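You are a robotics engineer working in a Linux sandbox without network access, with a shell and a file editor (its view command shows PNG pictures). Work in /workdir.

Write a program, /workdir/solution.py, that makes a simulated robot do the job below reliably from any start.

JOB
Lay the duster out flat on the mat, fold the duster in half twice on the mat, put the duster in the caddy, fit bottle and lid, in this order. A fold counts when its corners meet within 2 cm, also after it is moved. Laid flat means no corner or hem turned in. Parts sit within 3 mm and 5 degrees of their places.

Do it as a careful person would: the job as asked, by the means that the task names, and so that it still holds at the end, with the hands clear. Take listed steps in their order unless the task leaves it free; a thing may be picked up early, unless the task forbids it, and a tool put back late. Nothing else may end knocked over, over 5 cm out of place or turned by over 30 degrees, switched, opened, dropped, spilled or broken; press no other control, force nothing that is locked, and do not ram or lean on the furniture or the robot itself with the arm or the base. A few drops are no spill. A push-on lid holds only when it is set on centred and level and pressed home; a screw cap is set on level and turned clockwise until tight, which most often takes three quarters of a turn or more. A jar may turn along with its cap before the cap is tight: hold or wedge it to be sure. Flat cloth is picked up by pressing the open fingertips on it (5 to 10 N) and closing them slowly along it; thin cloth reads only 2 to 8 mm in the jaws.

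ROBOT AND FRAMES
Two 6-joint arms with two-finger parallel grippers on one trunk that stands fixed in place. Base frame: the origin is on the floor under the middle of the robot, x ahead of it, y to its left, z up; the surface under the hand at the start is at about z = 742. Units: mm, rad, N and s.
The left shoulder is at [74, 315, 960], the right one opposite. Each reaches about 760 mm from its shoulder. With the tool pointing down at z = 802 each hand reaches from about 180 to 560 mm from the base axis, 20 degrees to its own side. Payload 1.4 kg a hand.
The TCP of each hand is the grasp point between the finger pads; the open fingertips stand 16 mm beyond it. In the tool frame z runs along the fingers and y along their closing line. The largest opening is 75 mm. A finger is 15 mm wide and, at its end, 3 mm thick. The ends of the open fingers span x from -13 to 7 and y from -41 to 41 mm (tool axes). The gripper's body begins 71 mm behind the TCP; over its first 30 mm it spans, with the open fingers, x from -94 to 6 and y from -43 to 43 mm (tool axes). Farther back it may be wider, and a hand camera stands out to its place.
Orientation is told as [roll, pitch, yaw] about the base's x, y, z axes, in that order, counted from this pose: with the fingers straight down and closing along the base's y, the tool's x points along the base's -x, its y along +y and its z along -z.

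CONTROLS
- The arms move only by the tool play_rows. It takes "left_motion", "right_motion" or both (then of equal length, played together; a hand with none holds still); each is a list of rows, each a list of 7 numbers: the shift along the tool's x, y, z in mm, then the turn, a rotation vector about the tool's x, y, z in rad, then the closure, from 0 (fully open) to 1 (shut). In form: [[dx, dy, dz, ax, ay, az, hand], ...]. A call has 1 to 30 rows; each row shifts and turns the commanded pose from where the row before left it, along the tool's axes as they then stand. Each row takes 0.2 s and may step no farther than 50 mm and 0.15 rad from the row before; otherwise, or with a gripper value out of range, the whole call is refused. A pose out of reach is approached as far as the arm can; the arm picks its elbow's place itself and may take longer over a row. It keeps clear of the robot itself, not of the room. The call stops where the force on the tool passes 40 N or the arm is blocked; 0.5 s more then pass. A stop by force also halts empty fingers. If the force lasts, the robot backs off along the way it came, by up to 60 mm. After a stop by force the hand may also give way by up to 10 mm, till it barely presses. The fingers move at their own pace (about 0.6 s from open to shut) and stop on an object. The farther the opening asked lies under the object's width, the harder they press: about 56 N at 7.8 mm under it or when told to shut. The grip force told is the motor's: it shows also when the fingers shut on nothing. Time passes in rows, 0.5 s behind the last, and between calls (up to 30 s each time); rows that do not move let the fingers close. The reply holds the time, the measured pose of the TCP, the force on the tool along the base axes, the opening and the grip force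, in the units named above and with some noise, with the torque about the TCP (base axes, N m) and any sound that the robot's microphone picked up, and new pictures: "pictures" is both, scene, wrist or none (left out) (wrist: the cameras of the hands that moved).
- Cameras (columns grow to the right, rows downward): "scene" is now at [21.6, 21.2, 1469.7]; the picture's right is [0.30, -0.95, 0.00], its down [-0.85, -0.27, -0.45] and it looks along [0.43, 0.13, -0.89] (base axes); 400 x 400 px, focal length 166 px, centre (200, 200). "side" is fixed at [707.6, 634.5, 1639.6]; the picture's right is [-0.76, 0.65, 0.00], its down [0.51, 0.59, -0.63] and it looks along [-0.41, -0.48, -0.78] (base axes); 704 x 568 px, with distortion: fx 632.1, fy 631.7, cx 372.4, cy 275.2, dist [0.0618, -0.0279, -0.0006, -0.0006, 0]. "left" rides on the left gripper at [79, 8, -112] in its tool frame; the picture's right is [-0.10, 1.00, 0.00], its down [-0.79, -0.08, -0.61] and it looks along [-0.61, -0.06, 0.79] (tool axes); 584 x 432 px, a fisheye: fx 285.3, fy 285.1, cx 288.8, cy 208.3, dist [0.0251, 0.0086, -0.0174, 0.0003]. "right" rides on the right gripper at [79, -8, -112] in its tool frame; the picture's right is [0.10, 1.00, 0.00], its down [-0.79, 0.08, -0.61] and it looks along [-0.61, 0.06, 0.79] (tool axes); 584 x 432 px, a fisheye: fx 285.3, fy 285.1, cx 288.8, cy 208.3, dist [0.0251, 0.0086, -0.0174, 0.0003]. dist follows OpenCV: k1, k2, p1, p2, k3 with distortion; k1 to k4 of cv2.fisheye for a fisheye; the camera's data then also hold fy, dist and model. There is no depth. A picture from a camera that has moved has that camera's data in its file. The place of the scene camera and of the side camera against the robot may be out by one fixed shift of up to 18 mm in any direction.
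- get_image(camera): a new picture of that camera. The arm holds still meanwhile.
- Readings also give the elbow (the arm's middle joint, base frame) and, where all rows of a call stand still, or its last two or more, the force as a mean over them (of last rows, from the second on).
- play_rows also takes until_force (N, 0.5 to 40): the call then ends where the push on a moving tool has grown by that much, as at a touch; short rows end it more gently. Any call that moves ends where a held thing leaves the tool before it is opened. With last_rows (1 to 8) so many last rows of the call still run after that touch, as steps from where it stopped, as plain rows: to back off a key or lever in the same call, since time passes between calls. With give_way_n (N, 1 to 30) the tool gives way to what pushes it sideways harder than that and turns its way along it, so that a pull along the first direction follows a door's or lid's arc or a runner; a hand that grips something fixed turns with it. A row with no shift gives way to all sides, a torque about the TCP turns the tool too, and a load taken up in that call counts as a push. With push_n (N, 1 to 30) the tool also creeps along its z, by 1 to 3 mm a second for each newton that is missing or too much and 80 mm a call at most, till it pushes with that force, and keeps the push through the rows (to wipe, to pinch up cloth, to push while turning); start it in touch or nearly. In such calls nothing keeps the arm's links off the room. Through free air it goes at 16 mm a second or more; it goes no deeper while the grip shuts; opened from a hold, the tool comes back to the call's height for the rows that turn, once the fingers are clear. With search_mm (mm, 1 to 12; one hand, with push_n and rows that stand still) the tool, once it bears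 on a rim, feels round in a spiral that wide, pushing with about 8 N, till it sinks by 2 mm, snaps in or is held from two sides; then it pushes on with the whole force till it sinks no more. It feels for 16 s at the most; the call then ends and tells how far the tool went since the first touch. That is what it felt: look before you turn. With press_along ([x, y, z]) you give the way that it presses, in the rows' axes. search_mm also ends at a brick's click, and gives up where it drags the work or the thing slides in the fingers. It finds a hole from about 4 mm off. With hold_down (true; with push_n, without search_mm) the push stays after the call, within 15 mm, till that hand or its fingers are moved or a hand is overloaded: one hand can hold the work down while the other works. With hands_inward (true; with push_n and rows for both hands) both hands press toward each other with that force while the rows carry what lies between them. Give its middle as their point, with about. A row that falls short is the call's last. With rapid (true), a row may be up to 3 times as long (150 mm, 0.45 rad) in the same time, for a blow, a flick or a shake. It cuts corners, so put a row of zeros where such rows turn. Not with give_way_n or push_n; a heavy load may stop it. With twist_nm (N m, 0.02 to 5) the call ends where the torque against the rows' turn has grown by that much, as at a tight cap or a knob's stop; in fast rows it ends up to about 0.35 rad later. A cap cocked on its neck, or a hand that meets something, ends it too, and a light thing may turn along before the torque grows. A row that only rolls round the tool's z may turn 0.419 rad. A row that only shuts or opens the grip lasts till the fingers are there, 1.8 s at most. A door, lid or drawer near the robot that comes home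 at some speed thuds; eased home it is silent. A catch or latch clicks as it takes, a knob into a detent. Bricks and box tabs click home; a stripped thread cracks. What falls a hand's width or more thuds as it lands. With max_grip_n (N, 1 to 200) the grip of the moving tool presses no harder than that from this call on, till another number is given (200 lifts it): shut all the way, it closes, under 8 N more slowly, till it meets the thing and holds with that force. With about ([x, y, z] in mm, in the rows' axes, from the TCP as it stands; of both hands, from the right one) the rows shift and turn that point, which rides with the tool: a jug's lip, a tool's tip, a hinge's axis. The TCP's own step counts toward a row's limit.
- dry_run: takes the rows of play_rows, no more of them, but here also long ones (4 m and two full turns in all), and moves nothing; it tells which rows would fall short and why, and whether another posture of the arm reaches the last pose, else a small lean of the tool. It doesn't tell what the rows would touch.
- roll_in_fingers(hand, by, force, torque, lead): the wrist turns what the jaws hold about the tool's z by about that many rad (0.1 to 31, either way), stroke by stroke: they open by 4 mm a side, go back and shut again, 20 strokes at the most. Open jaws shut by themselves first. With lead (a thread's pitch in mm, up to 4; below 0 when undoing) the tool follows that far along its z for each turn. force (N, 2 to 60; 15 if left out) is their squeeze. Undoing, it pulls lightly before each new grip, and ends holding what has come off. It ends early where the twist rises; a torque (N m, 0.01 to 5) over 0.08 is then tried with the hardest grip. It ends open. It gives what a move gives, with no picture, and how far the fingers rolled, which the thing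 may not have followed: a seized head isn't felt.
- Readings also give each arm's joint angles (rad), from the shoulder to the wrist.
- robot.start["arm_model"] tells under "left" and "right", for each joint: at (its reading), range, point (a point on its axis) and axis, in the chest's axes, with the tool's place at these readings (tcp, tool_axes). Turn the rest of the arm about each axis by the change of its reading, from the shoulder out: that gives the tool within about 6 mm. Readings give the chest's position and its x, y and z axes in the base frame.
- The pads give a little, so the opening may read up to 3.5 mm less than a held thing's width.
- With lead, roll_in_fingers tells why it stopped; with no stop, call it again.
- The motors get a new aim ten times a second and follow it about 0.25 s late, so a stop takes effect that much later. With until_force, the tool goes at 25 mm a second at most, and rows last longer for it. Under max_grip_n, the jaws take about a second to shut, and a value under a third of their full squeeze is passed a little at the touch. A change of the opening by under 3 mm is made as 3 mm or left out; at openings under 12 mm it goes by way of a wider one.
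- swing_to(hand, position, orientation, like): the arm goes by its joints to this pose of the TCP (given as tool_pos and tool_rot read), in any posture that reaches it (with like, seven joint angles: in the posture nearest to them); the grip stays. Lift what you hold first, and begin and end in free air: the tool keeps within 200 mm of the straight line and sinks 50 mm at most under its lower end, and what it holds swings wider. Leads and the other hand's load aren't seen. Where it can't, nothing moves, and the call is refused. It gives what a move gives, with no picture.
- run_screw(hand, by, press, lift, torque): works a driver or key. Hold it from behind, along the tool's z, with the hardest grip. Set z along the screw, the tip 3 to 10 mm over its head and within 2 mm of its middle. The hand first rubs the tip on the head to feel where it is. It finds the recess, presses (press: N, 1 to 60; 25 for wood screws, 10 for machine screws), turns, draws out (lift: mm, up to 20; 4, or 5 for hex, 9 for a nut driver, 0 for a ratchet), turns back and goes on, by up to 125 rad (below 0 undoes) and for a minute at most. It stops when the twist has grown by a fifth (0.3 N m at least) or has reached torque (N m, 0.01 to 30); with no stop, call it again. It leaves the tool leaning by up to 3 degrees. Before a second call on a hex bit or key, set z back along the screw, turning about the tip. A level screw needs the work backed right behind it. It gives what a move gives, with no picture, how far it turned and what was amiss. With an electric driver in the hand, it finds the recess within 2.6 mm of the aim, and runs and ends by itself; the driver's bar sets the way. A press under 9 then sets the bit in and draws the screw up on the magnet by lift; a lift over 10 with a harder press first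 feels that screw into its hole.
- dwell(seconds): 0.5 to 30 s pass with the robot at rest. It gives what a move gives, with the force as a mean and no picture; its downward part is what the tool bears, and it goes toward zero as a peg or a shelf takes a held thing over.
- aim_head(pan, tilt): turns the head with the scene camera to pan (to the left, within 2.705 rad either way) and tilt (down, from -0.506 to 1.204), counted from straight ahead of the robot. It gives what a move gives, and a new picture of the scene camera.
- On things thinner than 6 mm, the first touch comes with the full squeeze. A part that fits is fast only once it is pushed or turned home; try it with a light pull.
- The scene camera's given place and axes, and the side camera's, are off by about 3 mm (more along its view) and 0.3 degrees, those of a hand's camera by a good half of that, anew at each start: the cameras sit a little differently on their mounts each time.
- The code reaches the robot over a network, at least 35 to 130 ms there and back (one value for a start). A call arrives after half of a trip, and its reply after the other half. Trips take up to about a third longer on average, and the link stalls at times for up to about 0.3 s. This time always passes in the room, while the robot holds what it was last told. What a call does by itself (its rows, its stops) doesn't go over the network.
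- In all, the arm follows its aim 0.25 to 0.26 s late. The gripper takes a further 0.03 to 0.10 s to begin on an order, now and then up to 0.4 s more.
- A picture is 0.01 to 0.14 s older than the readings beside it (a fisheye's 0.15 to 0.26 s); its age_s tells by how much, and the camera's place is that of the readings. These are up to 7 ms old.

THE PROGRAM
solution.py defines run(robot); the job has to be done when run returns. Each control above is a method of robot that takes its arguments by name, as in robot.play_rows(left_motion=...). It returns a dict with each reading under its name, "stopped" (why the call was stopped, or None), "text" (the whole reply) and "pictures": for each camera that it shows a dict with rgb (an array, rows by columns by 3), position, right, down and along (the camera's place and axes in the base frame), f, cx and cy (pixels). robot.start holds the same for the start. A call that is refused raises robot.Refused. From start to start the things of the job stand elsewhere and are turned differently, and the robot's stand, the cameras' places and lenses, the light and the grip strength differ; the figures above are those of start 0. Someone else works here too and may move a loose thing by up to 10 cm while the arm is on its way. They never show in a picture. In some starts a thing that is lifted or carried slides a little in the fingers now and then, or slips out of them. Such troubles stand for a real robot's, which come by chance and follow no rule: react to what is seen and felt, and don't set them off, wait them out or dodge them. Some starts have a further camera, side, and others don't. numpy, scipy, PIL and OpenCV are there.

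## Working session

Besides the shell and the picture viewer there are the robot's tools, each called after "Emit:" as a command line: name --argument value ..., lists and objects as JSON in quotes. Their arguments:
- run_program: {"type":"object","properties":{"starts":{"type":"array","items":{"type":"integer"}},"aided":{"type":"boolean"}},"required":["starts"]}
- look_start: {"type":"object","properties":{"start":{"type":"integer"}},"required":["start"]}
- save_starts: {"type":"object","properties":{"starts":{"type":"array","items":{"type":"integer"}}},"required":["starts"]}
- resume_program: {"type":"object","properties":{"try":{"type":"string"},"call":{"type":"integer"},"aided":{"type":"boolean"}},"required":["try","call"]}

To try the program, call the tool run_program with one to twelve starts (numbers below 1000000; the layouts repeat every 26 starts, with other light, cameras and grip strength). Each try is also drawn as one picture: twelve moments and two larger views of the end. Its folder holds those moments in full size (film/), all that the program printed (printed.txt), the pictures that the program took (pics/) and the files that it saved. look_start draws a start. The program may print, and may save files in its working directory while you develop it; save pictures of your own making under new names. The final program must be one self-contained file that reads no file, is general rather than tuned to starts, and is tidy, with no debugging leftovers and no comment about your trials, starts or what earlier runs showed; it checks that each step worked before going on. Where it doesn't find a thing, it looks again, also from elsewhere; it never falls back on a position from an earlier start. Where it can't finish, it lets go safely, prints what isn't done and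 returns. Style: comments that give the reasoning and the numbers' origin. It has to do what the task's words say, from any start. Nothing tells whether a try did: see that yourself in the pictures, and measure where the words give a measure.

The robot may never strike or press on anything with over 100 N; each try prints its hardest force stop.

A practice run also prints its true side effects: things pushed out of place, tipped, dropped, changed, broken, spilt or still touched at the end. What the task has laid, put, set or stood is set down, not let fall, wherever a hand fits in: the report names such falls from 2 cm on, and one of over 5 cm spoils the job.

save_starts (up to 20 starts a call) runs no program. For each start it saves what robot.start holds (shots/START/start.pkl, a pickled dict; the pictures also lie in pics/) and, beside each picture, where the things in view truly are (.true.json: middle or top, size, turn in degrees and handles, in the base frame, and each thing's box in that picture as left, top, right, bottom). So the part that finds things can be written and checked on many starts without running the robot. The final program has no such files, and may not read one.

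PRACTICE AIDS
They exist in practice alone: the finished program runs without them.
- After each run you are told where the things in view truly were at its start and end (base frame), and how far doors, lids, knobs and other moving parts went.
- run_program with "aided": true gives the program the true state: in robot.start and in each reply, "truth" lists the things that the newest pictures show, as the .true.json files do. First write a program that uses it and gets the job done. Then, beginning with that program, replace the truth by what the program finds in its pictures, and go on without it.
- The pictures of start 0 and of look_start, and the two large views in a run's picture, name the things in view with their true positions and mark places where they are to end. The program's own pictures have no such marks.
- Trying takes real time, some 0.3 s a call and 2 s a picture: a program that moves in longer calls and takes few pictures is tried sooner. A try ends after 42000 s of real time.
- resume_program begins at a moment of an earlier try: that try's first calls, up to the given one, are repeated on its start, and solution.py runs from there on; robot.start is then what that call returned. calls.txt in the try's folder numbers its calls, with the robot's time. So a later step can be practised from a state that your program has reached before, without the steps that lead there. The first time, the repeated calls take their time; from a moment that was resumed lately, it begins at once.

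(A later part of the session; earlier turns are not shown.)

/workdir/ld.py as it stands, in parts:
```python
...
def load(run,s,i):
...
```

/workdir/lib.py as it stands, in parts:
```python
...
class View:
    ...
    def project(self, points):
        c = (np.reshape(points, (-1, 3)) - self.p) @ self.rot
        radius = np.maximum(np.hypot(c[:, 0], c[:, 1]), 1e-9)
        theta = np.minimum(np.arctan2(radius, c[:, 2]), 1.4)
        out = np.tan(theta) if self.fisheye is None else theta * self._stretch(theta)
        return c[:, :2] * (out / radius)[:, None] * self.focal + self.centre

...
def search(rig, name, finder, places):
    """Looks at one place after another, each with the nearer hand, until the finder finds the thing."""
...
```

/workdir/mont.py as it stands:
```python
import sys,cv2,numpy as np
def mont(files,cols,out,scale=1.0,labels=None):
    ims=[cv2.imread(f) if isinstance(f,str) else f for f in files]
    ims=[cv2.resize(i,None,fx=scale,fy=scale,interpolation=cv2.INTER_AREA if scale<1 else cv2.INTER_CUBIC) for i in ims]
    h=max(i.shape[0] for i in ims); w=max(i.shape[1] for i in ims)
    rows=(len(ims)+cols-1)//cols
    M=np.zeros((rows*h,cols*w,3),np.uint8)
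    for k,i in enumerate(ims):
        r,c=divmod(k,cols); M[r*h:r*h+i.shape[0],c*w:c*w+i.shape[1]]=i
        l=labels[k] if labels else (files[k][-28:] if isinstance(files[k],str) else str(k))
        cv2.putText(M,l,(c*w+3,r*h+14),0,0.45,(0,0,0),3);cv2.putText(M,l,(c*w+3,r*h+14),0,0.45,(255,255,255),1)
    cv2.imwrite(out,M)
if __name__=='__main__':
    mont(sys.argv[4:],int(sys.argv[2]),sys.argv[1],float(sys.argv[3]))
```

```bash
cd /workdir; cat src/p10_parts_work.py
```

```text
# ----------------------------------------------------------------------------
# Handling the bottle and the lid. A part's pose is that of the middle of its foot.
# ----------------------------------------------------------------------------

class Hold:
    """How a part sits in the jaws, from its pose and the tool's at one moment."""

    def __init__(self, tool, part):
        self.offset, self.axes = tool[1].T @ (part[0] - tool[0]), tool[1].T @ part[1]

    def part(self, tool):
        return tool[0] + tool[1] @ self.offset, tool[1] @ self.axes

    def tool(self, p, rot):
        return p - rot @ self.axes.T @ self.offset, rot @ self.axes.T


class Bottle:
    name = "bottle"
    grip_height, width, squeeze = 68.0, 32.0, 25.0     # by its body; gently, as it may be thin plastic
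    radius, step = 16.0, 0.15                          # round, so any turn will do
    rim, hover, tilt, shy, dip, press = WELL_Z, 35.0, 0.24, 4.0, 5.0, 6.0

    @staticmethod
    def find(view, mat):
        return find_bottle(view)

    @staticmethod
    def find_near(view, pose):
        return find_bottle(view)

    @staticmethod
    def boxes(p, rot):
        axis = rot[:, 2]
        return {"bottle": (Square(p + 52 * axis, heading(axis), (20 + 34 * norm(axis[:2]), 20)), p[2] + 18 + 88 * axis[2])}

    @staticmethod
    def seat(caddy):
        return at(well_of(caddy), FLOOR_Z), turn(caddy.yaw * UP)

    @staticmethod
    def leads(caddy):
        """The side of the foot that goes in first: toward the caddy, which leans the hand back."""
        return [-caddy.axes[0]]

    @staticmethod
    def in_hand(view, pose):
        """It may have slid in the jaws, or swung about the line that they close along."""
        (p, rot), side = pose, view.tool[1][:, 1]
        ahead, match = np.cross(side, UP), BottleMatch(view, view.cyan(), p + 40 * rot[:, 2])

        def moved(x):
            swing = turn(x[3] * side)
            return view.tool[0] + swing @ (p - view.tool[0]) + x[0] * ahead + x[1] * side + x[2] * UP, swing @ rot

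        x, value = climb(lambda x: match(moved(x)[0], moved(x)[1][:, 2]) - 0.002 * norm(x * (0, 0, 1, 60)),
                         np.zeros(4), (1.5, 1.5, 1.5, 0.02))
        say('in hand', x * (1, 1, 1, 57), value) #DEV
        return moved(x) if value > 0.45 else pose

    @staticmethod
    def caddy_under(view, pose, caddy):
        """The caddy as the picture shows it past the bottle; so bottle and well are measured alike."""
        hidden = view.covered.astype(np.uint8)
        for hull, _ in bottle_bands(view, pose[0], pose[1][:, 2]):
            cv2.fillConvexPoly(hidden, np.round(hull).astype(np.int32), 1)
        view.covered = cv2.dilate(hidden, np.ones((9, 9))) > 0
        lines = CaddyMatch(view)
        first = max((np.r_[caddy.centre + (a, b), caddy.yaw] for a in range(-8, 9) for b in range(-8, 9)), key=lines)
        place, value = climb(lambda xy: lines(np.r_[xy, caddy.yaw]), first[:2], (0.5, 0.5), 3)
        say('well', place - caddy.centre, value) #DEV
        if value < 0.12:    # a third of what its rims give
            raise Failed("the caddy is no longer where it was")
        return Square(place, caddy.yaw, RIM_HALF)

    @staticmethod
    def is_home(view, caddy):
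        """The well hides its foot, so its shoulder tells: over the well, and not as high as if it stood on the rim."""
        foot = Bottle.seat(caddy)[0]
        match = BottleMatch(view, view.cyan(), foot + 60 * UP)
        low, high = (climb(lambda xy: match(at(foot[:2] + xy, z)) - 0.01 * norm(xy), (0, 0), (3, 3), 3)
                     for z in (FLOOR_Z, WELL_Z))
        say('home', *low, *high) #DEV
        return low[1] > max(0.3, high[1]) and norm(low[0]) < 10


class Lid:
    name = "lid"
    grip_height, width, squeeze = PLATE + KNOB, 33.0, 200.0     # by the disc of its knob
    radius, step = 140.0, np.pi / 2
    rim, hover, tilt, shy, dip, press = RIM_Z, 65.0, 0.055, 8.0, 2.0, 18.0
    find = staticmethod(find_lid)

    @staticmethod
    def find_near(view, pose):
        return lid_near(view, pose, (20, 20, 2, 0.01, 0.01, 0.3))

    @staticmethod
    def boxes(p, rot):
        top = p[2] + 140 * norm(rot[:2, 2])
        return {"lid": (Square(p, heading(rot[:, 0]), LID_HALF), top + PLATE + 2), "knob": (Square(p, 0, 17), p[2] + 42)}

    @staticmethod
    def seat(caddy):
        return at(caddy.centre, RIM_Z - LIP), turn(caddy.yaw * UP)

    @staticmethod
    def leads(caddy):
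        """The corner that goes in first is at the well's side, so the lid comes down clear of the bottle."""
        return [unit(caddy.axes[0] + side * caddy.axes[1]) for side in (1, -1)]

    @staticmethod
    def in_hand(view, pose):
        lid = lid_near(view, pose, (4, 4, 3, 0.05, 0.05, 0.05)) or pose
        say('in hand', lid[0] - pose[0], 57 * turn_vector(lid[1] @ pose[1].T)) #DEV
        return lid

    @staticmethod
    def caddy_under(view, pose, caddy):
        return caddy    # the lid hides it

    @staticmethod
    def is_home(view, caddy):
        """A lip that rests on the rim lifts the lid by 8 mm, or tilts it by 2.4 degrees and lifts it by 4."""
        foot = Lid.seat(caddy)[0]
        lid = lid_near(view, Lid.seat(caddy), (20, 20, 6, 0.04, 0.04, 0.3))
        say('home', *((lid[0] - foot, 57 * lid[1][:2, 2]) if lid else ())) #DEV
        return lid is not None and norm((lid[0] - foot)[:2]) < 20 and abs(lid[0][2] - foot[2]) < 3.5 and norm(lid[1][:2, 2]) < 0.02


def search(rig, name, finder, places):
    """Looks at one place after another, each with the nearer hand, until the finder finds the thing."""
    views = []
    for place in places:
        hand = "left" if place.centre[1] > 0 else "right"
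        park(rig, [OTHER[hand]])
        try:
            views += look_at(rig, [hand], spread_over(place, 770), 220 + 1.2 * place.half.max(), unlike=views[-2:])
        except Knocked:
            raise
        except Failed:
            continue
        found = finder(views[-1], place)
        if found is not None:
            return found
    raise Failed("the %s was not found" % name)


def table_places(rig, side):
    """Regions that cover the table within reach, those on one side of the mat first."""
    beside = [(-10, 370), (150, 330), (60, 500), (-80, 300)]
    places = [(x, side * y) for x, y in beside] + [(0, 100), (0, -100)] + [(x, -side * y) for x, y in beside]
    return [Square(rig.mat.place(place), rig.mat.yaw, 160) for place in places]


def note_caddy(rig, caddy):
    rig.caddy = caddy
    rig.room["caddy"] = Square(caddy.centre, caddy.yaw, RIM_HALF + 3), RIM_Z + 2
    rig.room["well"] = Square(well_of(caddy), caddy.yaw, 21), WELL_Z + 2


def locate_caddy(rig):
    """First where it was last seen, then anywhere on the table."""
    known = rig.caddy
    places = [Square(known.centre, 0, 130)] * 2 if known else []
    note_caddy(rig, search(rig, "caddy", lambda view, place: find_caddy(view, place, known), places + table_places(rig, -1)))


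def locate(rig, part):
    """The part's pose: first where it was last seen or let go of, then anywhere on the table."""
    last = rig.room.get(part.name)
    places = [Square(last[0].centre, 0, part.radius + more) for more in (50, 130)] if last else []
    side = 1 if last is None or last[0].centre[1] > 0 else -1
    p, rot = search(rig, part.name, lambda view, _: part.find(view, rig.mat), places + table_places(rig, side))
    if stands(p, rot):
        p[2] = MAT_Z if rig.mat.outside(p) < 0 else TABLE_Z
    rig.room.update(part.boxes(p, rot))
    return p, rot


def stands(p, rot):
    return p[2] < MAT_Z + 6 and rot[2, 2] > 0.99


def take_stock(rig):
    """Finds the things round the mat, so that hands and duster keep off them."""
    locate(rig, Lid)
    bottle = rig.mat.local(locate(rig, Bottle)[0])
    locate_caddy(rig)
    del rig.room["things"]
    mat = rig.mat
    rig.room.update(leaflet_boxes(mat, max(MAT_HALF, bottle[0] + 16)))
    # The lid may lie partly on the mat, and the duster could sweep the bottle over.
    left = np.clip(min(mat.local(rig.room["lid"][0].corners())[:, 1].min() - 8, bottle[1] - 45), DUSTER / 2, MAT_HALF)
    rig.floor = Square(mat.place((0, (left - MAT_HALF) / 2)), mat.yaw, (MAT_HALF, (left + MAT_HALF) / 2))


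def backed(pose, distance):
    return pose[0] - distance * pose[1][:, 2], pose[1]


class Transfer:
    """One hand's way of taking a part from one pose to another; `grasp` is None if there is none."""

    def __init__(self, rig, hand, part, source, target):
        self.rig, self.hand, self.part, self.source = rig, hand, part, source
        self.own = {name: rig.room.pop(name) for name in part.boxes(*source) if name in rig.room}
        self.height = self.clear_height(source[0], target[0])
        self.grasp, self.target = self.plan(target)
        rig.room.update(self.own)
        self.hold = None

    def clear_height(self, a, b):
        """It is carried low, but over whatever stands in its way."""
        way = np.linspace(a, b, 40)
        tops = [top for name, (box, top) in self.rig.room.items()
                if "leaflet" not in name and box.distance(way).min() < self.part.radius + 15]
        return max([MAT_Z] + tops) + 18 + 0.06 * self.part.radius

    def grasps(self):
        """Poses of the tool at the part, those with the least forward swing first."""
        p, rot = self.source
        axis = rot[:, 2]
        point = p + self.part.grip_height * axis
        if axis[2] < 0.5:   # a bottle on its side; the fingertips stay clear of the table
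            return [(point + 4 * UP, facing(heading(axis) + back, pitch))
                    for pitch in sorted(np.arange(-0.8, 0.81, 0.1), key=abs) for back in (0, np.pi)]
        lean, home = turn(np.cross(UP, axis)), bearing(self.hand, p)
        return [(point, lean @ facing(home + yaw, pitch))
                for pitch in np.arange(0, 1.3, 0.05) for yaw in sorted(np.arange(-0.9, 0.91, 0.15), key=abs)]

    def workable(self, pose, rise):
        return all(reaches(self.hand, *other, spare=22) for other in (pose, (pose[0] + rise * UP, pose[1]), backed(pose, 80))) \
            and self.rig.room_gap(self.hand, inverse(self.hand, *pose)[0]) > 0

    def plan(self, target):
        """The first grasp with which the hand can also set the part at the target, turned in one of the ways it fits."""
        def twist(pose):
            return abs(wrap(heading(pose[1][:, 1]) - np.pi / 2 - bearing(self.hand, pose[0])))

        rise = max(self.height, self.part.rim + 35) - target[0][2]
        for grasp in self.grasps():
            if self.workable(grasp, max(self.height - self.source[0][2], 20)):
                hold = Hold(grasp, self.source)
                ends = [hold.tool(target[0], turn(angle * UP) @ target[1]) for angle in np.arange(0, 6.28, self.part.step)]
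                for end in sorted(ends, key=twist):
                    if (twist(end) < 0.9 or self.source[1][2, 2] < 0.5) and self.workable(end, rise):
                        return grasp, hold.part(end)
        return None, None

    def carry(self, *legs, still=0):
        """Each leg is the part's place and axes, the mm to a row, and maybe a force that it bears with."""
        arm = self.rig.arms[self.hand]
        (p, rot), commands = self.hold.part(arm.goal), []
        for to_p, to_rot, step, *force in legs:
            spin = turn_vector(to_rot @ rot.T)
            count = int(np.ceil(max(norm(to_p - p) / step, norm(spin) / np.clip(step / 100, 0.03, 0.1), 1)))
            for share in np.arange(1, count + 1) / count:
                pose = self.hold.tool(p + share * (to_p - p), turn(share * spin) @ rot)
                commands.append((arm.pushing(pose, sum(force, np.zeros(3)), self.hold.offset), arm.closure))
            p, rot = to_p, to_rot
        try:
            self.rig.play({self.hand: commands}, still)
        finally:
            lost = arm.width < self.part.width - 12
            if lost:
                self.rig.room.update(self.part.boxes(at(self.hold.part(arm.pose())[0], MAT_Z), np.eye(3)))
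                self.hold = None
        if lost:
            raise Failed("the %s slipped out of the jaws" % self.part.name)

    def pick(self):
        """Someone may have moved the part while the arm was on its way, so the hand looks again from close by."""
        rig, hand, part, arm = self.rig, self.hand, self.part, self.rig.arms[self.hand]
        park(rig, [OTHER[hand]])
        arm.closure, arm.grip = 0.0, None
        rig.swing({hand: backed(self.grasp, 80)}, still=3)
        seen = part.find_near(rig.look(hand), self.source)
        if seen is None or norm((seen[0] - self.source[0])[:2]) > 20 or seen[1][:, 2] @ self.source[1][:, 2] < 0.95:
            raise Failed("the %s is no longer where it was" % part.name)
        shift = at(seen[0] - self.source[0], 0)
        grasp, self.source = (self.grasp[0] + shift, self.grasp[1]), (self.source[0] + shift, seen[1])
        rig.follow({hand: [backed(grasp, distance) for distance in (60, 40, 22, 10, 0)]}, still=1)
        rig.settle([hand], within=1.0, tries=2)
        rig.grip({hand: part.width + 10})
        rig.grip({hand: 0}, still=1, max_grip_n=part.squeeze)
        say('picked', part.name, hand, shift, arm.width, 'pitch', float(np.arccos(-grasp[1][2, 2]))) #DEV
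        if abs(arm.width - part.width) > 10:
            self.release()
            raise Failed("the jaws missed the %s" % part.name)
        self.hold = Hold(arm.pose(), self.source)
        for name in self.own:
            del rig.room[name]

    def bring(self, p, rot, low):
        """Up, across and down to this height over a place; there a picture shows how the part now sits in the jaws."""
        here, axes = self.hold.part(self.rig.arms[self.hand].goal)
        height = max(self.clear_height(here, p), here[2] + 15 * (self.source[0][2] > MAT_Z + 6), low)
        self.carry((at(here, height), axes, 18), (at(p, height), rot, 35), (at(p, low), rot, 18), still=2)
        view = self.rig.look(self.hand, learn=False)
        self.hold = Hold(view.tool, self.part.in_hand(view, self.hold.part(view.tool)))
        return view

    def release(self):
        rig, hand = self.rig, self.hand
        rig.grip({hand: self.part.width + 8}, still=1, max_grip_n=200)
        self.hold = None
        rig.grip({hand: self.part.width + 28})
        rig.follow({hand: [backed(rig.arms[hand].goal, distance) for distance in (10, 25, 50, 80)]}, still=2)

    def set_down(self, p, rot):
        self.bring(p, rot, p[2] + 18)
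        self.carry((p + 8 * UP, rot, 6), still=1)
        self.rig.settle([self.hand], tries=1)
        self.carry((p - 4 * UP, rot, 3), still=1)    # the soft arm takes up the 4 mm
        self.rig.room.update(self.part.boxes(p, rot))
        self.release()

    def fit(self):
        """Fits the part, and tells whether it sits in its place.

        The arm is good to 3 mm and the gap is about 1 mm. So the part goes in tilted and short of
        its place, slides 8 mm (about 1 N on the soft wrist) against the wall at its low side, and is righted."""
        rig, hand, part, arm = self.rig, self.hand, self.part, self.rig.arms[self.hand]
        rot = self.target[1]
        for attempt in range(3):
            view = self.bring(part.seat(rig.caddy)[0], rot, part.rim + part.hover)
            note_caddy(rig, part.caddy_under(view, self.hold.part(view.tool), rig.caddy))
            p, leads = part.seat(rig.caddy)[0], part.leads(rig.caddy)
            lead = at(leads[attempt % len(leads)], 0)
            tilted, mouth = turn(part.tilt * np.cross(UP, lead)) @ rot, at(p, part.rim)
            short, low = mouth - part.shy * lead, -part.dip * UP
            self.carry((short + 14 * UP, tilted, 15), still=1)
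            rig.settle([hand], within=1.0, tries=2)
            say('over', self.hold.part(arm.pose())[0] - short) #DEV
            self.carry((short + low, tilted, 3), still=1) #DEV
            say('dipped', self.hold.part(arm.pose())[0] - short) #DEV
            self.carry((short + low, tilted, 3), (mouth + 8 * lead + low - UP, tilted, 2),
                       (mouth + 6 * lead + low - 4 * UP, rot, 2), (mouth - 18 * UP, rot, 3), still=2)
            say('eased', self.hold.part(arm.pose())[0] - mouth, arm.force) #DEV
            if self.hold.part(arm.pose())[0][2] > part.rim - 5:
                dev_part(rig, hand, part) #DEV
                continue
            self.carry((p, rot, 6), (p, rot, 6, -part.press / 2 * UP), (p, rot, 6, -part.press * UP), still=2)
            say('pressed', self.hold.part(arm.pose())[0] - p, arm.force, arm.width) #DEV
            self.carry((p, rot, 6), still=1)
            dev_part(rig, hand, part) #DEV
            # The light caddy may have given way a little.
            note_caddy(rig, Square(rig.caddy.centre + (self.hold.part(arm.pose())[0] - p)[:2], rig.caddy.yaw, RIM_HALF))
            rig.room.update(part.boxes(*part.seat(rig.caddy)))
            self.release()
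            return part.is_home(rig.look(hand), rig.caddy) or is_fitted(rig, part)
        self.set_down(*self.source)
        return False


def is_fitted(rig, part):
    views = look_at(rig, ["right"], spread_over(Square(part.seat(rig.caddy)[0], 0, part.radius + 20), 800), 300)
    return part.is_home(views[0], rig.caddy)


def staging(rig, part, pose):
    """A hand's way of standing the part on the mat, at a place from which the right one can fit it."""
    seat = part.seat(rig.caddy)
    places = [rig.floor.nearest((x, y), min(part.radius, LID_HALF) + 15) for x in range(300, 601, 50) for y in range(-100, 151, 50)]
    others = [box for name, (box, _) in rig.room.items() if name not in part.boxes(*pose)]
    for place in sorted({tuple(np.round(p)) for p in places}, key=lambda p: norm(np.subtract(p, (380, 0))))[:12]:
        if min(box.distance(place) for box in others) > part.radius + 10:
            for hand in SIDE:
                transfer = Transfer(rig, hand, part, pose, (at(place, MAT_Z), seat[1]))
                if transfer.grasp is not None and Transfer(rig, "right", part, transfer.target, seat).grasp is not None:
                    return transfer
    raise Failed("the %s is out of reach" % part.name)


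def fit_part(rig, part):
    """Only the left hand reaches the part and only the right one the caddy, so it goes by way of the mat."""
    for _ in range(10):
        transfer = None
        try:
            pose = locate(rig, part)
            if stands(*pose) and Transfer(rig, "right", part, pose, part.seat(rig.caddy)).grasp is not None:
                locate_caddy(rig)
                transfer = Transfer(rig, "right", part, pose, part.seat(rig.caddy))
            if transfer is None or transfer.grasp is None:
                transfer = staging(rig, part, pose)
                transfer.pick()
                transfer.set_down(*transfer.target)
            else:
                transfer.pick()
                if transfer.fit():
                    return
        except Failed as failure:
            print("while fitting the %s: %s" % (part.name, failure))
            say('FAILED', failure) #DEV
            if transfer is not None and transfer.hold is not None:
                put_back(transfer)
            retreat(rig)
    raise Failed("the %s is not fitted" % part.name)


def put_back(transfer):
    try:
        transfer.set_down(*transfer.source)
    except Failed as failure:
        print("while putting the %s back: %s" % (transfer.part.name, failure))
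```

```bash
cd /workdir; cat rv.py ld.py; ls runs | tail -15; python3 rv.py 013 28,30,34 6; grep -h "ROUND\|FOLD\|lay way" runs/013_start28/dev.txt runs/013_start30/dev.txt runs/013_start34/dev.txt | cut -c1-220
```

```text
import sys,re
from ld import *
# rv.py run starts : top-down of the last survey before each ROUND/FOLD line
run=sys.argv[1]; ims=[];labs=[]; cols=int(sys.argv[3]) if len(sys.argv)>3 else 7
for s in sys.argv[2].split(','):
    last=None; row=[]
    for l in open(f'runs/{run}_start{s}/dev.txt'):
        m=re.search(r'view (\d+) look_at',l)
        if m: last=int(m[1])
        m=re.search(r'PINCH (left|right) (\w+) .* own (\d) (\S+)',l)
        if m and row: row[-1][1]+=' %s%s%s'%(m[1][0].upper() if m[2]=='Corner' else m[1][0],m[3],'' if float(m[4])<8 else '~')
        m=re.search(r'lifted \[(.*)\]',l)
        if m and row: row[-1][1]+=''.join('+' if .9<float(w)<20 else '-' for w in m[1].split(','))
        if 'ROUND' in l or 'FOLD' in l: row.append([last,f's{s}' if not row else ''])
    for i,lab in (row+[[None,'']]*cols)[:cols]:
        if i is None: ims.append(np.zeros((10,10,3),np.uint8)); labs.append(''); continue
        v=load(run,s,i); im,px=shown(v,260,2.0,v.mat.centre-(30,0))
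        if hasattr(v,'C'):
          for k,p in enumerate(v.C): cv2.putText(im,str(k),px(v.on_plane(v.project(p),744)[0]+(5,-8,0)),0,.45,(0,0,200),1)
        ims.append(im); labs.append(lab)
mont(ims,cols,'v/a.png',1.0,labs)
import pickle,glob,cv2,numpy as np
from lib import *
from mont import mont
def load(run,s,i):
    d=glob.glob(f'runs/{run}_start{s}')[0]
    if i<0: i+=len(glob.glob(d+'/views/*.png'))
    im=cv2.imread(f'{d}/views/{i:03d}.png')
    if im is None: return None
    dd,label,tr,calls,mat=pickle.load(open(f'{d}/views/{i:03d}.pkl','rb'))
    v=object.__new__(View); v.__dict__.update(dd); v.rgb=im[:,:,::-1].copy()
    v.smooth=cv2.GaussianBlur(v.rgb.astype(np.float32),(0,0),0.7); v.share=v.smooth/(v.smooth.sum(2,keepdims=True)+20)
    if hasattr(v,'covered'): v.covered=np.unpackbits(v.covered).reshape(v.rgb.shape[:2])>0
    v.label=label; v.mat=Square(mat['centre'],mat['yaw'],mat['half']) if mat else None; v.truth={}
    for t in tr or []: v.truth[t['name']+('T' if 'top' in t else '')]=t
    if 'matT' in v.truth and mat:
        v.off=at(v.mat.centre-np.array(v.truth['matT']['top'][:2]),0); v.C=np.array(v.truth['duster']['own_corners'])+v.off
    return v
def ortho(v,c,half=200,res=1.0,z=744):
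    g=np.arange(half,-half,-res); X,Y=np.meshgrid(c[0]+g,c[1]+g,indexing='ij')
    uv=v.project(np.c_[X.ravel(),Y.ravel(),np.full(X.size,z)]).reshape(*X.shape,2).astype(np.float32)
    return cv2.remap(v.rgb[:,:,::-1].copy(),uv[...,0],uv[...,1],cv2.INTER_CUBIC), lambda p:(int(round((c[1]+half-p[1])/res)),int(round((c[0]+half-p[0])/res)))
def shown(v,half=200,res=1.0,c=None):
    im,px=ortho(v,np.array(v.truth['duster']['centre'])[:2]+v.off[:2] if c is None else c,half,res)
    im=cv2.convertScaleAbs(im,alpha=min(2.5,200/np.percentile(im[...,2],97)))
    if hasattr(v,'C'):
      for k,p in enumerate(v.C):
        q=v.on_plane(v.project(p),744)[0]; cv2.circle(im,px(q),int(7/res),(0,0,255) if p[2]<752 else (255,0,255),1)
    return im,px
def cover(v):
    if not hasattr(v,'covered'):
        uv=np.stack(np.meshgrid(np.arange(584),np.arange(432)),-1); v.covered=behind_gripper(uv,v.width)
    return v
012_start1
012_start2
012_start3
013_start26
013_start27
013_start28
013_start29
013_start30
013_start31
013_start32
013_start33
013_start34
013_start35
013_start36
013_start37
[19 43s] ROUND 0 spread 0.19 true 0.22 top 811.00 gaps [101.7 133.4  96.9 113.1  44.1 211. ] unseen 0 [0.41, 0.16, 0.09, 0.07, 0.06, 0.03] style 1
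[48 106s] lay way 1 start -275.42 end 87.00 twist -0.55 width 308.98 overhang [20. 20.] cost 0.97
[58 126s] ROUND 1 spread 0.51 true 0.52 top 767.00 gaps [289.4 230.7 208.  214.8  59.3 322. ] unseen 0 [1.0, 0.32, 0.24, 0.11, 0.09, 0.02] style 2
[71 148s] lay way -1 start 225.00 end -133.03 twist -0.69 width 262.02 overhang [56.5 53.4] cost 0.03
[81 172s] ROUND 2 spread 0.91 true 0.92 top 758.00 gaps [286.  294.8 286.7 259.8 392.8 403.5] unseen 0 [1.0, 0.62, 0.5, 0.21, 0.04, 0.03] style 0
[95 194s] ROUND 3 spread 0.91 true 0.92 top 758.00 gaps [286.  294.8 286.7 259.8 392.8 403.5] unseen 0 [1.0, 0.58, 0.54, 0.17, 0.04, 0.04] style 1
[109 216s] ROUND 4 spread 0.91 true 0.92 top 758.00 gaps [286.  294.8 286.7 259.8 392.8 403.5] unseen 0 [1.0, 0.58, 0.5, 0.19, 0.04, 0.03] style 2
[123 238s] ROUND 5 spread 0.91 true 0.92 top 758.00 gaps [286.  294.8 286.7 259.8 392.8 403.5] unseen 0 [1.0, 0.58, 0.52, 0.17, 0.04, 0.04] style 0
[137 260s] ROUND 6 spread 0.91 true 0.92 top 758.00 gaps [286.  294.8 286.7 259.8 392.8 403.5] unseen 0 [1.0, 0.52, 0.5, 0.19, 0.04, 0.04] style 1
[158 303s] FOLD size [159.5 292.7] at [452.1 111.4] yaw -2.02 stray -4.78 4.49 spread 0.54 gaps [296.8  30.  284.1  34.  298.  285.9] top 761.00 open 0.56
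[210 380s] FOLD size [149.3 147.9] at [524.7  44.3] yaw -0.84 stray -16.08 12.82 spread 0.25 gaps [21.3 38.  51.  31.6 44.8 15.1] top 777.00 open 0.26
[234 419s] FOLD size [161.9 135. ] at [ 414.5 -262.2] yaw 0.21 stray -12.73 8.88 spread 0.26 gaps [18.   9.5 15.3 31.8 21.2 23.5] top 782.00 open 0.24
[19 34s] ROUND 0 spread 0.21 true 0.25 top 810.00 gaps [ 92.  171.2  45.8 121.9  87.4 208.4] unseen 0 [0.33, 0.33, 0.25, 0.15, 0.06, 0.04] style 0
[55 102s] lay way 1 start -219.49 end 105.51 twist -0.02 width 188.88 overhang [20. 20.] cost 0.00
[64 118s] ROUND 1 spread 0.80 true 0.82 top 771.00 gaps [296.1 225.8 198.7 276.5 313.  374.8] unseen 0 [1.0, 1.0, 0.12, 0.07, 0.03, 0.02] style 1
[89 156s] lay way -1 start 225.00 end -130.12 twist 0.08 width 264.45 overhang [55.1 60.7] cost 0.00
[99 175s] ROUND 2 spread 0.84 true 0.85 top 751.00 gaps [293.  209.  292.  207.  359.1 358.7] unseen 0 [1.0, 1.0, 0.99, 0.26] style 2
[116 198s] lay way -1 start 225.00 end -133.56 twist -0.00 width 263.50 overhang [54.3 54.6] cost 0.00
[136 229s] ROUND 3 spread 0.77 true 0.77 top 770.00 gaps [284.3 167.8 296.  212.  363.7 327. ] unseen 0 [1.0, 0.67, 0.45, 0.12] style 0
[152 253s] lay way 1 start -219.49 end 105.51 twist 0.01 width 264.23 overhang [43.  45.1] cost 0.00
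[161 269s] ROUND 4 spread 0.90 true 0.91 top 771.00 gaps [294.1 296.4 265.1 290.4 406.8 403.1] unseen 0 [1.0, 0.84, 0.62, 0.41, 0.02] style 1
[181 303s] FOLD size [158.4 295.5] at [386.9   5.1] yaw -0.85 stray -3.57 3.30 spread 0.54 gaps [291.4  30.3 299.   32.9 300.6 293. ] top 756.00 open 0.55
[21 41s] ROUND 0 spread 0.18 true 0.20 top 808.00 gaps [ 74.8 136.   78.6 102.6  68.5 174.2] unseen 0 [0.29, 0.16, 0.1, 0.05, 0.03, 0.02] style 1
[56 110s] lay way 1 start -222.87 end 102.13 twist -0.22 width 197.56 overhang [20. 20.] cost 0.00
[65 128s] ROUND 1 spread 0.36 true 0.39 top 778.00 gaps [138.7 193.3 166.4 176.7 286.4 172.9] unseen 0 [1.0, 0.27, 0.18, 0.17, 0.1, 0.07] style 2
[99 200s] lay way 1 start -222.87 end 102.13 twist -0.59 width 203.97 overhang [20. 20.] cost 0.65
[108 217s] ROUND 2 spread 0.62 true 0.63 top 772.00 gaps [133.6 202.4 230.  162.7 244.9 257.8] unseen 0 [0.36, 0.27, 0.17, 0.16, 0.11, 0.08] style 0
[126 253s] lay way -1 start 225.00 end -145.22 twist 1.35 width 220.64 overhang [41.6 44. ] cost 0.14
[136 274s] ROUND 3 spread 0.94 true 0.96 top 759.00 gaps [294.5 270.2 223.1 285.5 354.8 399.3] unseen 0 [0.93, 0.89, 0.32, 0.17, 0.07, 0.06] style 1
[157 311s] FOLD size [145.9 293.7] at [385.2  51.2] yaw -0.85 stray -8.19 6.72 spread 0.49 gaps [290.3  37.8 241.9  20.6 253.5 279. ] top 765.00 open 0.50
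```

View /workdir/v/a.png

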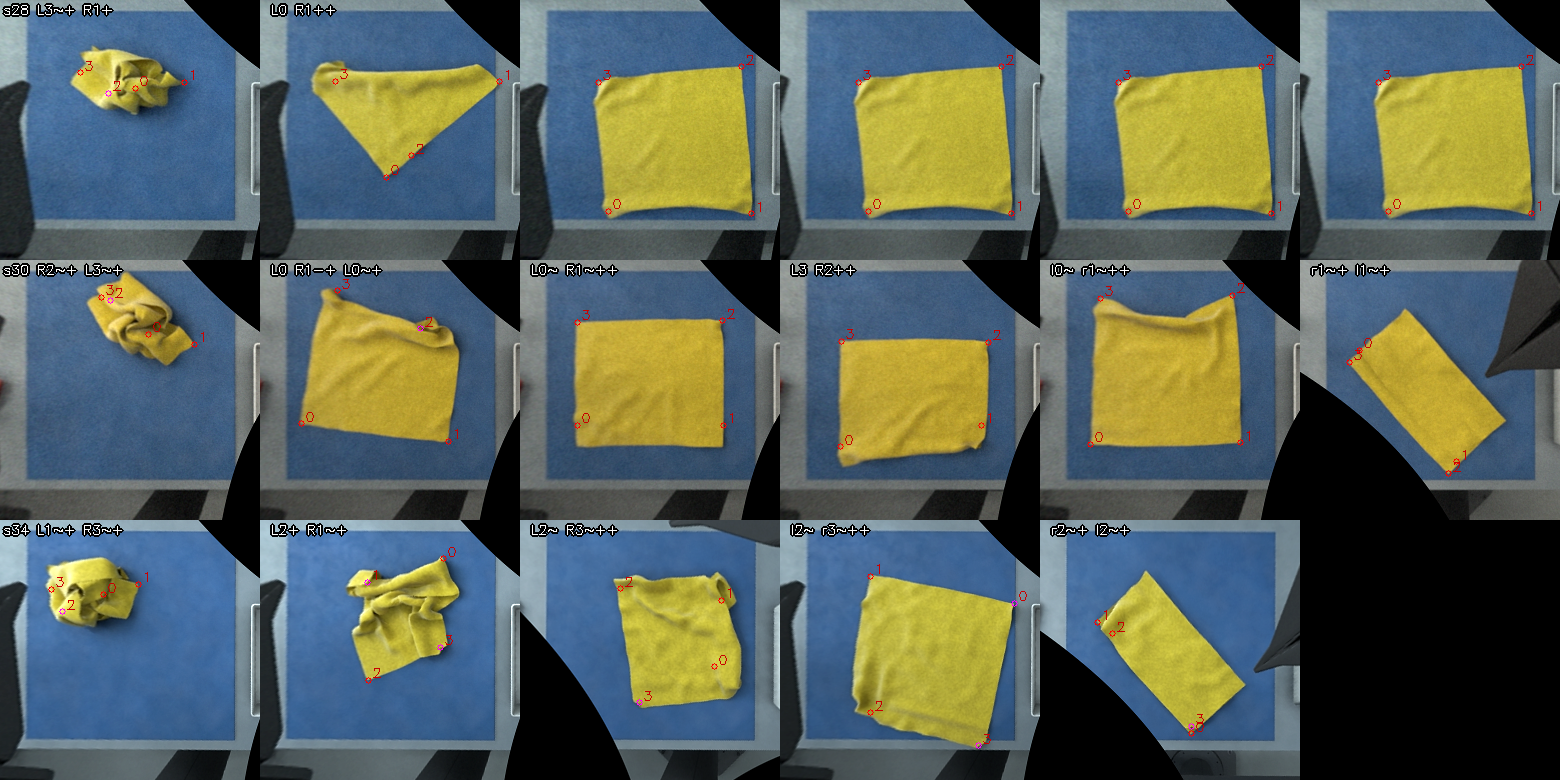

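```bash
cd /workdir; cat vw2.py mont.py cz.py; grep -H "hang_\|shaken_" runs/01[13]_start*/dev.txt | cut -c1-150 | head -60
```

```text
import sys,glob,pickle,cv2,numpy as np
from mont import mont
# vw2.py run starts(comma) cols scale ids...
run=sys.argv[1]; starts=sys.argv[2].split(','); cols=int(sys.argv[3]); sc=float(sys.argv[4]); ids=[]
for a in sys.argv[5:]:
    if '-' in a[1:]: x,y=a.split('-'); ids+=range(int(x),int(y)+1)
    else: ids.append(int(a))
ims=[];labs=[]
for s in starts:
    d=glob.glob(f'runs/{run}_start{s}')[0]; n=len(glob.glob(d+'/views/*.png'))
    for i in ids:
        i=i if i>=0 else n+i
        m=cv2.imread(f'{d}/views/{i:03d}.png') if i<n else None
        if m is None: m=np.zeros((432,584,3),np.uint8)
        if m.shape[0]>500: m=cv2.resize(m[:500,60:660],(518,432),interpolation=cv2.INTER_AREA)
        ims.append(m); labs.append(f's{s} {i}')
mont(ims,cols,'v/a.png',sc,labs)
import sys,cv2,numpy as np
def mont(files,cols,out,scale=1.0,labels=None):
    ims=[cv2.imread(f) if isinstance(f,str) else f for f in files]
    ims=[cv2.resize(i,None,fx=scale,fy=scale,interpolation=cv2.INTER_AREA if scale<1 else cv2.INTER_CUBIC) for i in ims]
    h=max(i.shape[0] for i in ims); w=max(i.shape[1] for i in ims)
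    rows=(len(ims)+cols-1)//cols
    M=np.zeros((rows*h,cols*w,3),np.uint8)
    for k,i in enumerate(ims):
        r,c=divmod(k,cols); M[r*h:r*h+i.shape[0],c*w:c*w+i.shape[1]]=i
        l=labels[k] if labels else (files[k][-28:] if isinstance(files[k],str) else str(k))
        cv2.putText(M,l,(c*w+3,r*h+14),0,0.45,(0,0,0),3);cv2.putText(M,l,(c*w+3,r*h+14),0,0.45,(255,255,255),1)
    cv2.imwrite(out,M)
if __name__=='__main__':
    mont(sys.argv[4:],int(sys.argv[2]),sys.argv[1],float(sys.argv[3]))
import sys,re
from ld import *
# cz.py run s:round:corner ... : zoomed top-down crops of a corner, from both survey views
run=sys.argv[1]; ims=[];labs=[]
for a in sys.argv[2:]:
    s,r,k=a.split(':'); last=[]; n=-1
    for l in open(f'runs/{run}_start{s}/dev.txt'):
        m=re.search(r'view (\d+) look_at',l)
        if m: last.append(int(m[1]))
        if 'ROUND' in l or 'FOLD' in l:
            n+=1
            if n==int(r): break
    for i in last[-2:]:
        v=load(run,s,i); c=v.C[int(k)]; im,px=shown(v,75,.5,c[:2]); ims.append(im); labs.append(f'{a} z{c[2]:.0f}')
mont(ims,6,'v/a.png',1.0,labs)
runs/011_start12/dev.txt:[55 105s] view 13 hang_scene   [[308, 3, 993], [286, -32, 1058], [280, 253, 1072], [304, 105, 863]] 0.19
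runs/011_start12/dev.txt:[56 105s] view 14 hang_side   [[308, 3, 993], [286, -32, 1058], [280, 253, 1072], [303, 105, 863]] 0.19
runs/011_start12/dev.txt:[93 161s] view 24 hang_scene   [[470, -57, 825], [493, 101, 826], [471, 232, 1049], [457, -32, 1021]] 0.15
runs/011_start12/dev.txt:[94 161s] view 25 hang_side   [[471, -58, 825], [490, 101, 826], [472, 232, 1049], [457, -32, 1021]] 0.14
runs/011_start12/dev.txt:[120 208s] view 34 hang_scene   [[321, 20, 1035], [310, 164, 1043], [263, 180, 821], [275, -12, 796]] 0.14
runs/011_start12/dev.txt:[121 208s] view 35 hang_side   [[321, 20, 1035], [310, 164, 1043], [266, 180, 821], [274, -11, 796]] 0.14
runs/011_start12/dev.txt:[145 250s] view 44 hang_scene   [[488, -28, 804], [496, 148, 811], [465, 179, 1054], [469, -12, 1032]] 0.11
runs/011_start12/dev.txt:[146 250s] view 45 hang_side   [[489, -29, 804], [500, 146, 812], [465, 179, 1054], [469, -12, 1032]] 0.11
runs/011_start12/dev.txt:[171 293s] view 54 hang_scene   [[296, 3, 1020], [314, 165, 1040], [274, 181, 819], [259, -30, 821]] 0.15
runs/011_start12/dev.txt:[172 293s] view 55 hang_side   [[296, 3, 1020], [314, 165, 1040], [273, 181, 819], [262, -30, 821]] 0.14
runs/011_start14/dev.txt:[48 89s] view 12 hang_scene   [[299, 168, 1037], [297, -58, 955], [270, -38, 1065], [335, 14, 865]] 0.21
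runs/011_start14/dev.txt:[49 89s] view 13 hang_side   [[299, 168, 1037], [296, -58, 955], [270, -38, 1065], [334, 14, 865]] 0.21
runs/011_start14/dev.txt:[81 141s] view 23 hang_scene   [[462, -140, 804], [535, 5, 743], [446, -115, 806], [483, -120, 1005]] 0.22
runs/011_start14/dev.txt:[82 141s] view 24 hang_side   [[467, -146, 804], [535, 5, 743], [455, -123, 804], [484, -120, 1005]] 0.21
runs/011_start14/dev.txt:[122 223s] view 32 hang_scene   [[344, 71, 938], [323, -131, 1028], [294, -48, 814], [279, 173, 940]] 0.22
runs/011_start14/dev.txt:[123 223s] view 33 hang_side   [[356, 70, 943], [323, -131, 1028], [295, -48, 814], [276, 172, 939]] 0.24
runs/011_start14/dev.txt:[168 302s] view 45 hang_scene   [[491, 166, 966], [477, 44, 907], [469, -163, 1020], [465, 13, 860]] 0.16
runs/011_start14/dev.txt:[169 302s] view 46 hang_side   [[491, 166, 966], [476, 44, 907], [469, -163, 1020], [463, 13, 860]] 0.16
runs/011_start15/dev.txt:[49 97s] view 12 hang_scene   [[268, 78, 877], [273, -86, 1034], [301, 120, 898], [322, 288, 1028]] 0.19
runs/011_start15/dev.txt:[50 97s] view 13 hang_side   [[268, 78, 877], [273, -86, 1034], [300, 120, 898], [322, 288, 1028]] 0.19
runs/011_start15/dev.txt:[78 143s] view 22 hang_scene   [[457, -83, 1029], [466, -89, 821], [446, 183, 813], [447, 150, 1016]] 0.10
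runs/011_start15/dev.txt:[79 143s] view 23 hang_side   [[458, -83, 1028], [469, -90, 821], [449, 185, 813], [447, 150, 1016]] 0.10
runs/011_start15/dev.txt:[104 184s] view 32 hang_scene   [[286, -102, 825], [318, -74, 1036], [311, 177, 1040], [293, 166, 816]] 0.14
runs/011_start15/dev.txt:[105 184s] view 33 hang_side   [[290, -101, 825], [318, -74, 1036], [311, 177, 1040], [291, 167, 815]] 0.14
runs/011_start15/dev.txt:[131 227s] view 42 hang_scene   [[456, -57, 1043], [506, -85, 823], [465, 186, 816], [460, 160, 1027]] 0.18
runs/011_start15/dev.txt:[132 227s] view 43 hang_side   [[456, -57, 1043], [509, -85, 823], [465, 187, 816], [461, 160, 1027]] 0.18
runs/011_start17/dev.txt:[47 93s] view 12 hang_scene   [[337, 1, 941], [268, -86, 979], [292, 177, 1052], [308, 203, 1041]] 0.24
runs/011_start17/dev.txt:[48 93s] view 13 hang_side   [[338, 0, 939], [273, -86, 978], [292, 177, 1052], [308, 203, 1041]] 0.24
runs/011_start18/dev.txt:[49 92s] view 12 hang_scene   [[358, -15, 892], [325, -172, 1049], [270, -77, 992], [301, 164, 1041]] 0.33
runs/011_start18/dev.txt:[50 92s] view 13 hang_side   [[358, -16, 892], [325, -172, 1049], [271, -77, 992], [301, 164, 1041]] 0.33
runs/011_start18/dev.txt:[77 133s] view 22 hang_scene   [[460, 119, 1042], [488, -132, 1017], [524, -122, 792], [481, 148, 826]] 0.14
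runs/011_start18/dev.txt:[78 133s] view 23 hang_side   [[460, 119, 1042], [488, -132, 1017], [522, -122, 792], [484, 147, 826]] 0.14
runs/011_start18/dev.txt:[104 177s] view 32 hang_scene   [[292, 149, 819], [305, -125, 811], [318, -98, 1036], [318, 116, 1034]] 0.19
runs/011_start18/dev.txt:[105 177s] view 33 hang_side   [[295, 148, 819], [308, -125, 811], [318, -98, 1036], [318, 116, 1034]] 0.19
runs/011_start18/dev.txt:[138 229s] view 43 hang_scene   [[286, 159, 828], [306, -118, 816], [311, -96, 1031], [322, 107, 1024]] 0.17
runs/011_start18/dev.txt:[139 229s] view 44 hang_side   [[286, 158, 828], [307, -118, 817], [311, -96, 1031], [321, 107, 1023]] 0.17
runs/011_start19/dev.txt:[107 217s] view 30 hang_scene   [[525, -46, 891], [470, 129, 1026], [454, -45, 868], [493, -199, 1048]] 0.26
runs/011_start19/dev.txt:[108 217s] view 31 hang_side   [[529, -46, 891], [470, 129, 1026], [452, -45, 868], [493, -199, 1048]] 0.26
runs/011_start19/dev.txt:[133 260s] view 40 hang_scene   [[329, -134, 1037], [312, 97, 1025], [274, 111, 808], [314, -141, 823]] 0.14
runs/011_start19/dev.txt:[134 260s] view 41 hang_side   [[329, -134, 1037], [312, 97, 1025], [277, 111, 808], [316, -139, 823]] 0.14
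runs/011_start20/dev.txt:[75 147s] view 20 hang_scene   [[340, 13, 944], [293, 194, 1052], [299, 83, 846], [333, -69, 1026]] 0.21
runs/011_start20/dev.txt:[76 147s] view 21 hang_side   [[338, 13, 944], [293, 194, 1052], [299, 83, 847], [333, -69, 1026]] 0.20
runs/011_start20/dev.txt:[105 202s] view 32 hang_scene   [[446, -68, 905], [524, 96, 812], [478, 143, 1014], [475, -26, 1016]] 0.19
runs/011_start20/dev.txt:[106 202s] view 33 hang_side   [[447, -67, 904], [526, 95, 813], [478, 143, 1015], [475, -26, 1016]] 0.19
runs/011_start21/dev.txt:[49 98s] view 12 hang_scene   [[285, 136, 881], [296, -49, 1032], [328, 168, 897], [324, 346, 1031]] 0.25
runs/011_start21/dev.txt:[50 98s] view 13 hang_side   [[284, 136, 881], [296, -49, 1032], [324, 166, 896], [324, 346, 1031]] 0.25
runs/011_start21/dev.txt:[80 146s] view 24 hang_scene   [[452, -22, 1027], [511, -74, 816], [485, 202, 763], [454, 230, 1027]] 0.12
runs/011_start21/dev.txt:[81 146s] view 25 hang_side   [[452, -22, 1027], [511, -74, 816], [483, 202, 763], [454, 230, 1027]] 0.12
runs/011_start21/dev.txt:[107 191s] view 34 hang_scene   [[293, -13, 789], [326, -5, 1037], [321, 183, 1030], [260, 257, 832]] 0.20
runs/011_start21/dev.txt:[108 191s] view 35 hang_side   [[297, -12, 789], [326, -5, 1037], [322, 183, 1030], [262, 256, 832]] 0.19
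runs/011_start22/dev.txt:[80 161s] view 21 hang_scene   [[285, -204, 1047], [300, -53, 886], [297, 131, 1025], [304, -35, 915]] 0.17
runs/011_start22/dev.txt:[81 161s] view 22 hang_side   [[285, -204, 1047], [300, -53, 885], [297, 131, 1025], [303, -35, 914]] 0.17
runs/011_start22/dev.txt:[116 214s] view 33 hang_scene   [[455, -133, 1064], [449, 81, 1032], [466, 135, 809], [479, 85, 1041]] 0.19
runs/011_start22/dev.txt:[117 214s] view 34 hang_side   [[455, -133, 1064], [449, 81, 1032], [464, 133, 808], [479, 85, 1041]] 0.19
runs/011_start22/dev.txt:[175 319s] view 46 hang_scene   [[388, -168, 827], [416, 24, 932], [363, -106, 746], [259, -238, 923]] 0.33
runs/011_start22/dev.txt:[176 319s] view 47 hang_side   [[389, -169, 827], [416, 24, 932], [363, -106, 745], [260, -238, 922]] 0.33
runs/011_start23/dev.txt:[76 155s] view 20 hang_scene   [[288, 159, 1040], [252, 14, 857], [311, -148, 1024], [296, -64, 948]] 0.17
runs/011_start23/dev.txt:[77 155s] view 21 hang_side   [[288, 159, 1040], [252, 14, 857], [311, -148, 1024], [294, -65, 948]] 0.17
runs/011_start23/dev.txt:[128 244s] view 32 hang_scene   [[333, -37, 938], [301, 192, 1023], [304, 45, 879], [306, -149, 1069]] 0.23
runs/011_start23/dev.txt:[129 244s] view 33 hang_side   [[335, -37, 939], [301, 192, 1023], [298, 47, 878], [306, -148, 1069]] 0.23
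```

```bash
cd /workdir; cat > hs.py <<'E'
import sys,re
from ld import *
# hs.py run label s,s : crops of side views with that label round the duster
run,label=sys.argv[1:3]; ims=[];labs=[]
for s in sys.argv[3].split(','):
    for l in open(f'runs/{run}_start{s}/dev.txt'):
        m=re.search(r'view (\d+) '+label+r' ',l)
        if m:
            v=load(run,s,int(m[1])); uv=v.project(v.C); c=uv.mean(0); H=115
            im=cv2.getRectSubPix(v.rgb[:,:,::-1].copy(),(2*H,2*H),tuple(map(float,c))); im=cv2.resize(im,None,fx=1.35,fy=1.35,interpolation=cv2.INTER_CUBIC)
            for k,p in enumerate(uv): cv2.putText(im,str(k),tuple(((p-c+H)*1.35).astype(int)),0,.4,(0,0,255),1)
            ims.append(im); labs.append(f's{s} {m[1]}')
mont(ims[:15],5,'v/a.png',1.0,labs)
E
grep -c "hang_side" runs/013_start*/dev.txt | tr '\n' ' '; python3 hs.py 011 hang_side 15,18,12
```

```text
runs/013_start26/dev.txt:2 runs/013_start27/dev.txt:0 runs/013_start28/dev.txt:2 runs/013_start29/dev.txt:0 runs/013_start30/dev.txt:4 runs/013_start31/dev.txt:1 runs/013_start32/dev.txt:3 runs/013_start33/dev.txt:3 runs/013_start34/dev.txt:3 runs/013_start35/dev.txt:0 runs/013_start36/dev.txt:3 runs/013_start37/dev.txt:0 
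```

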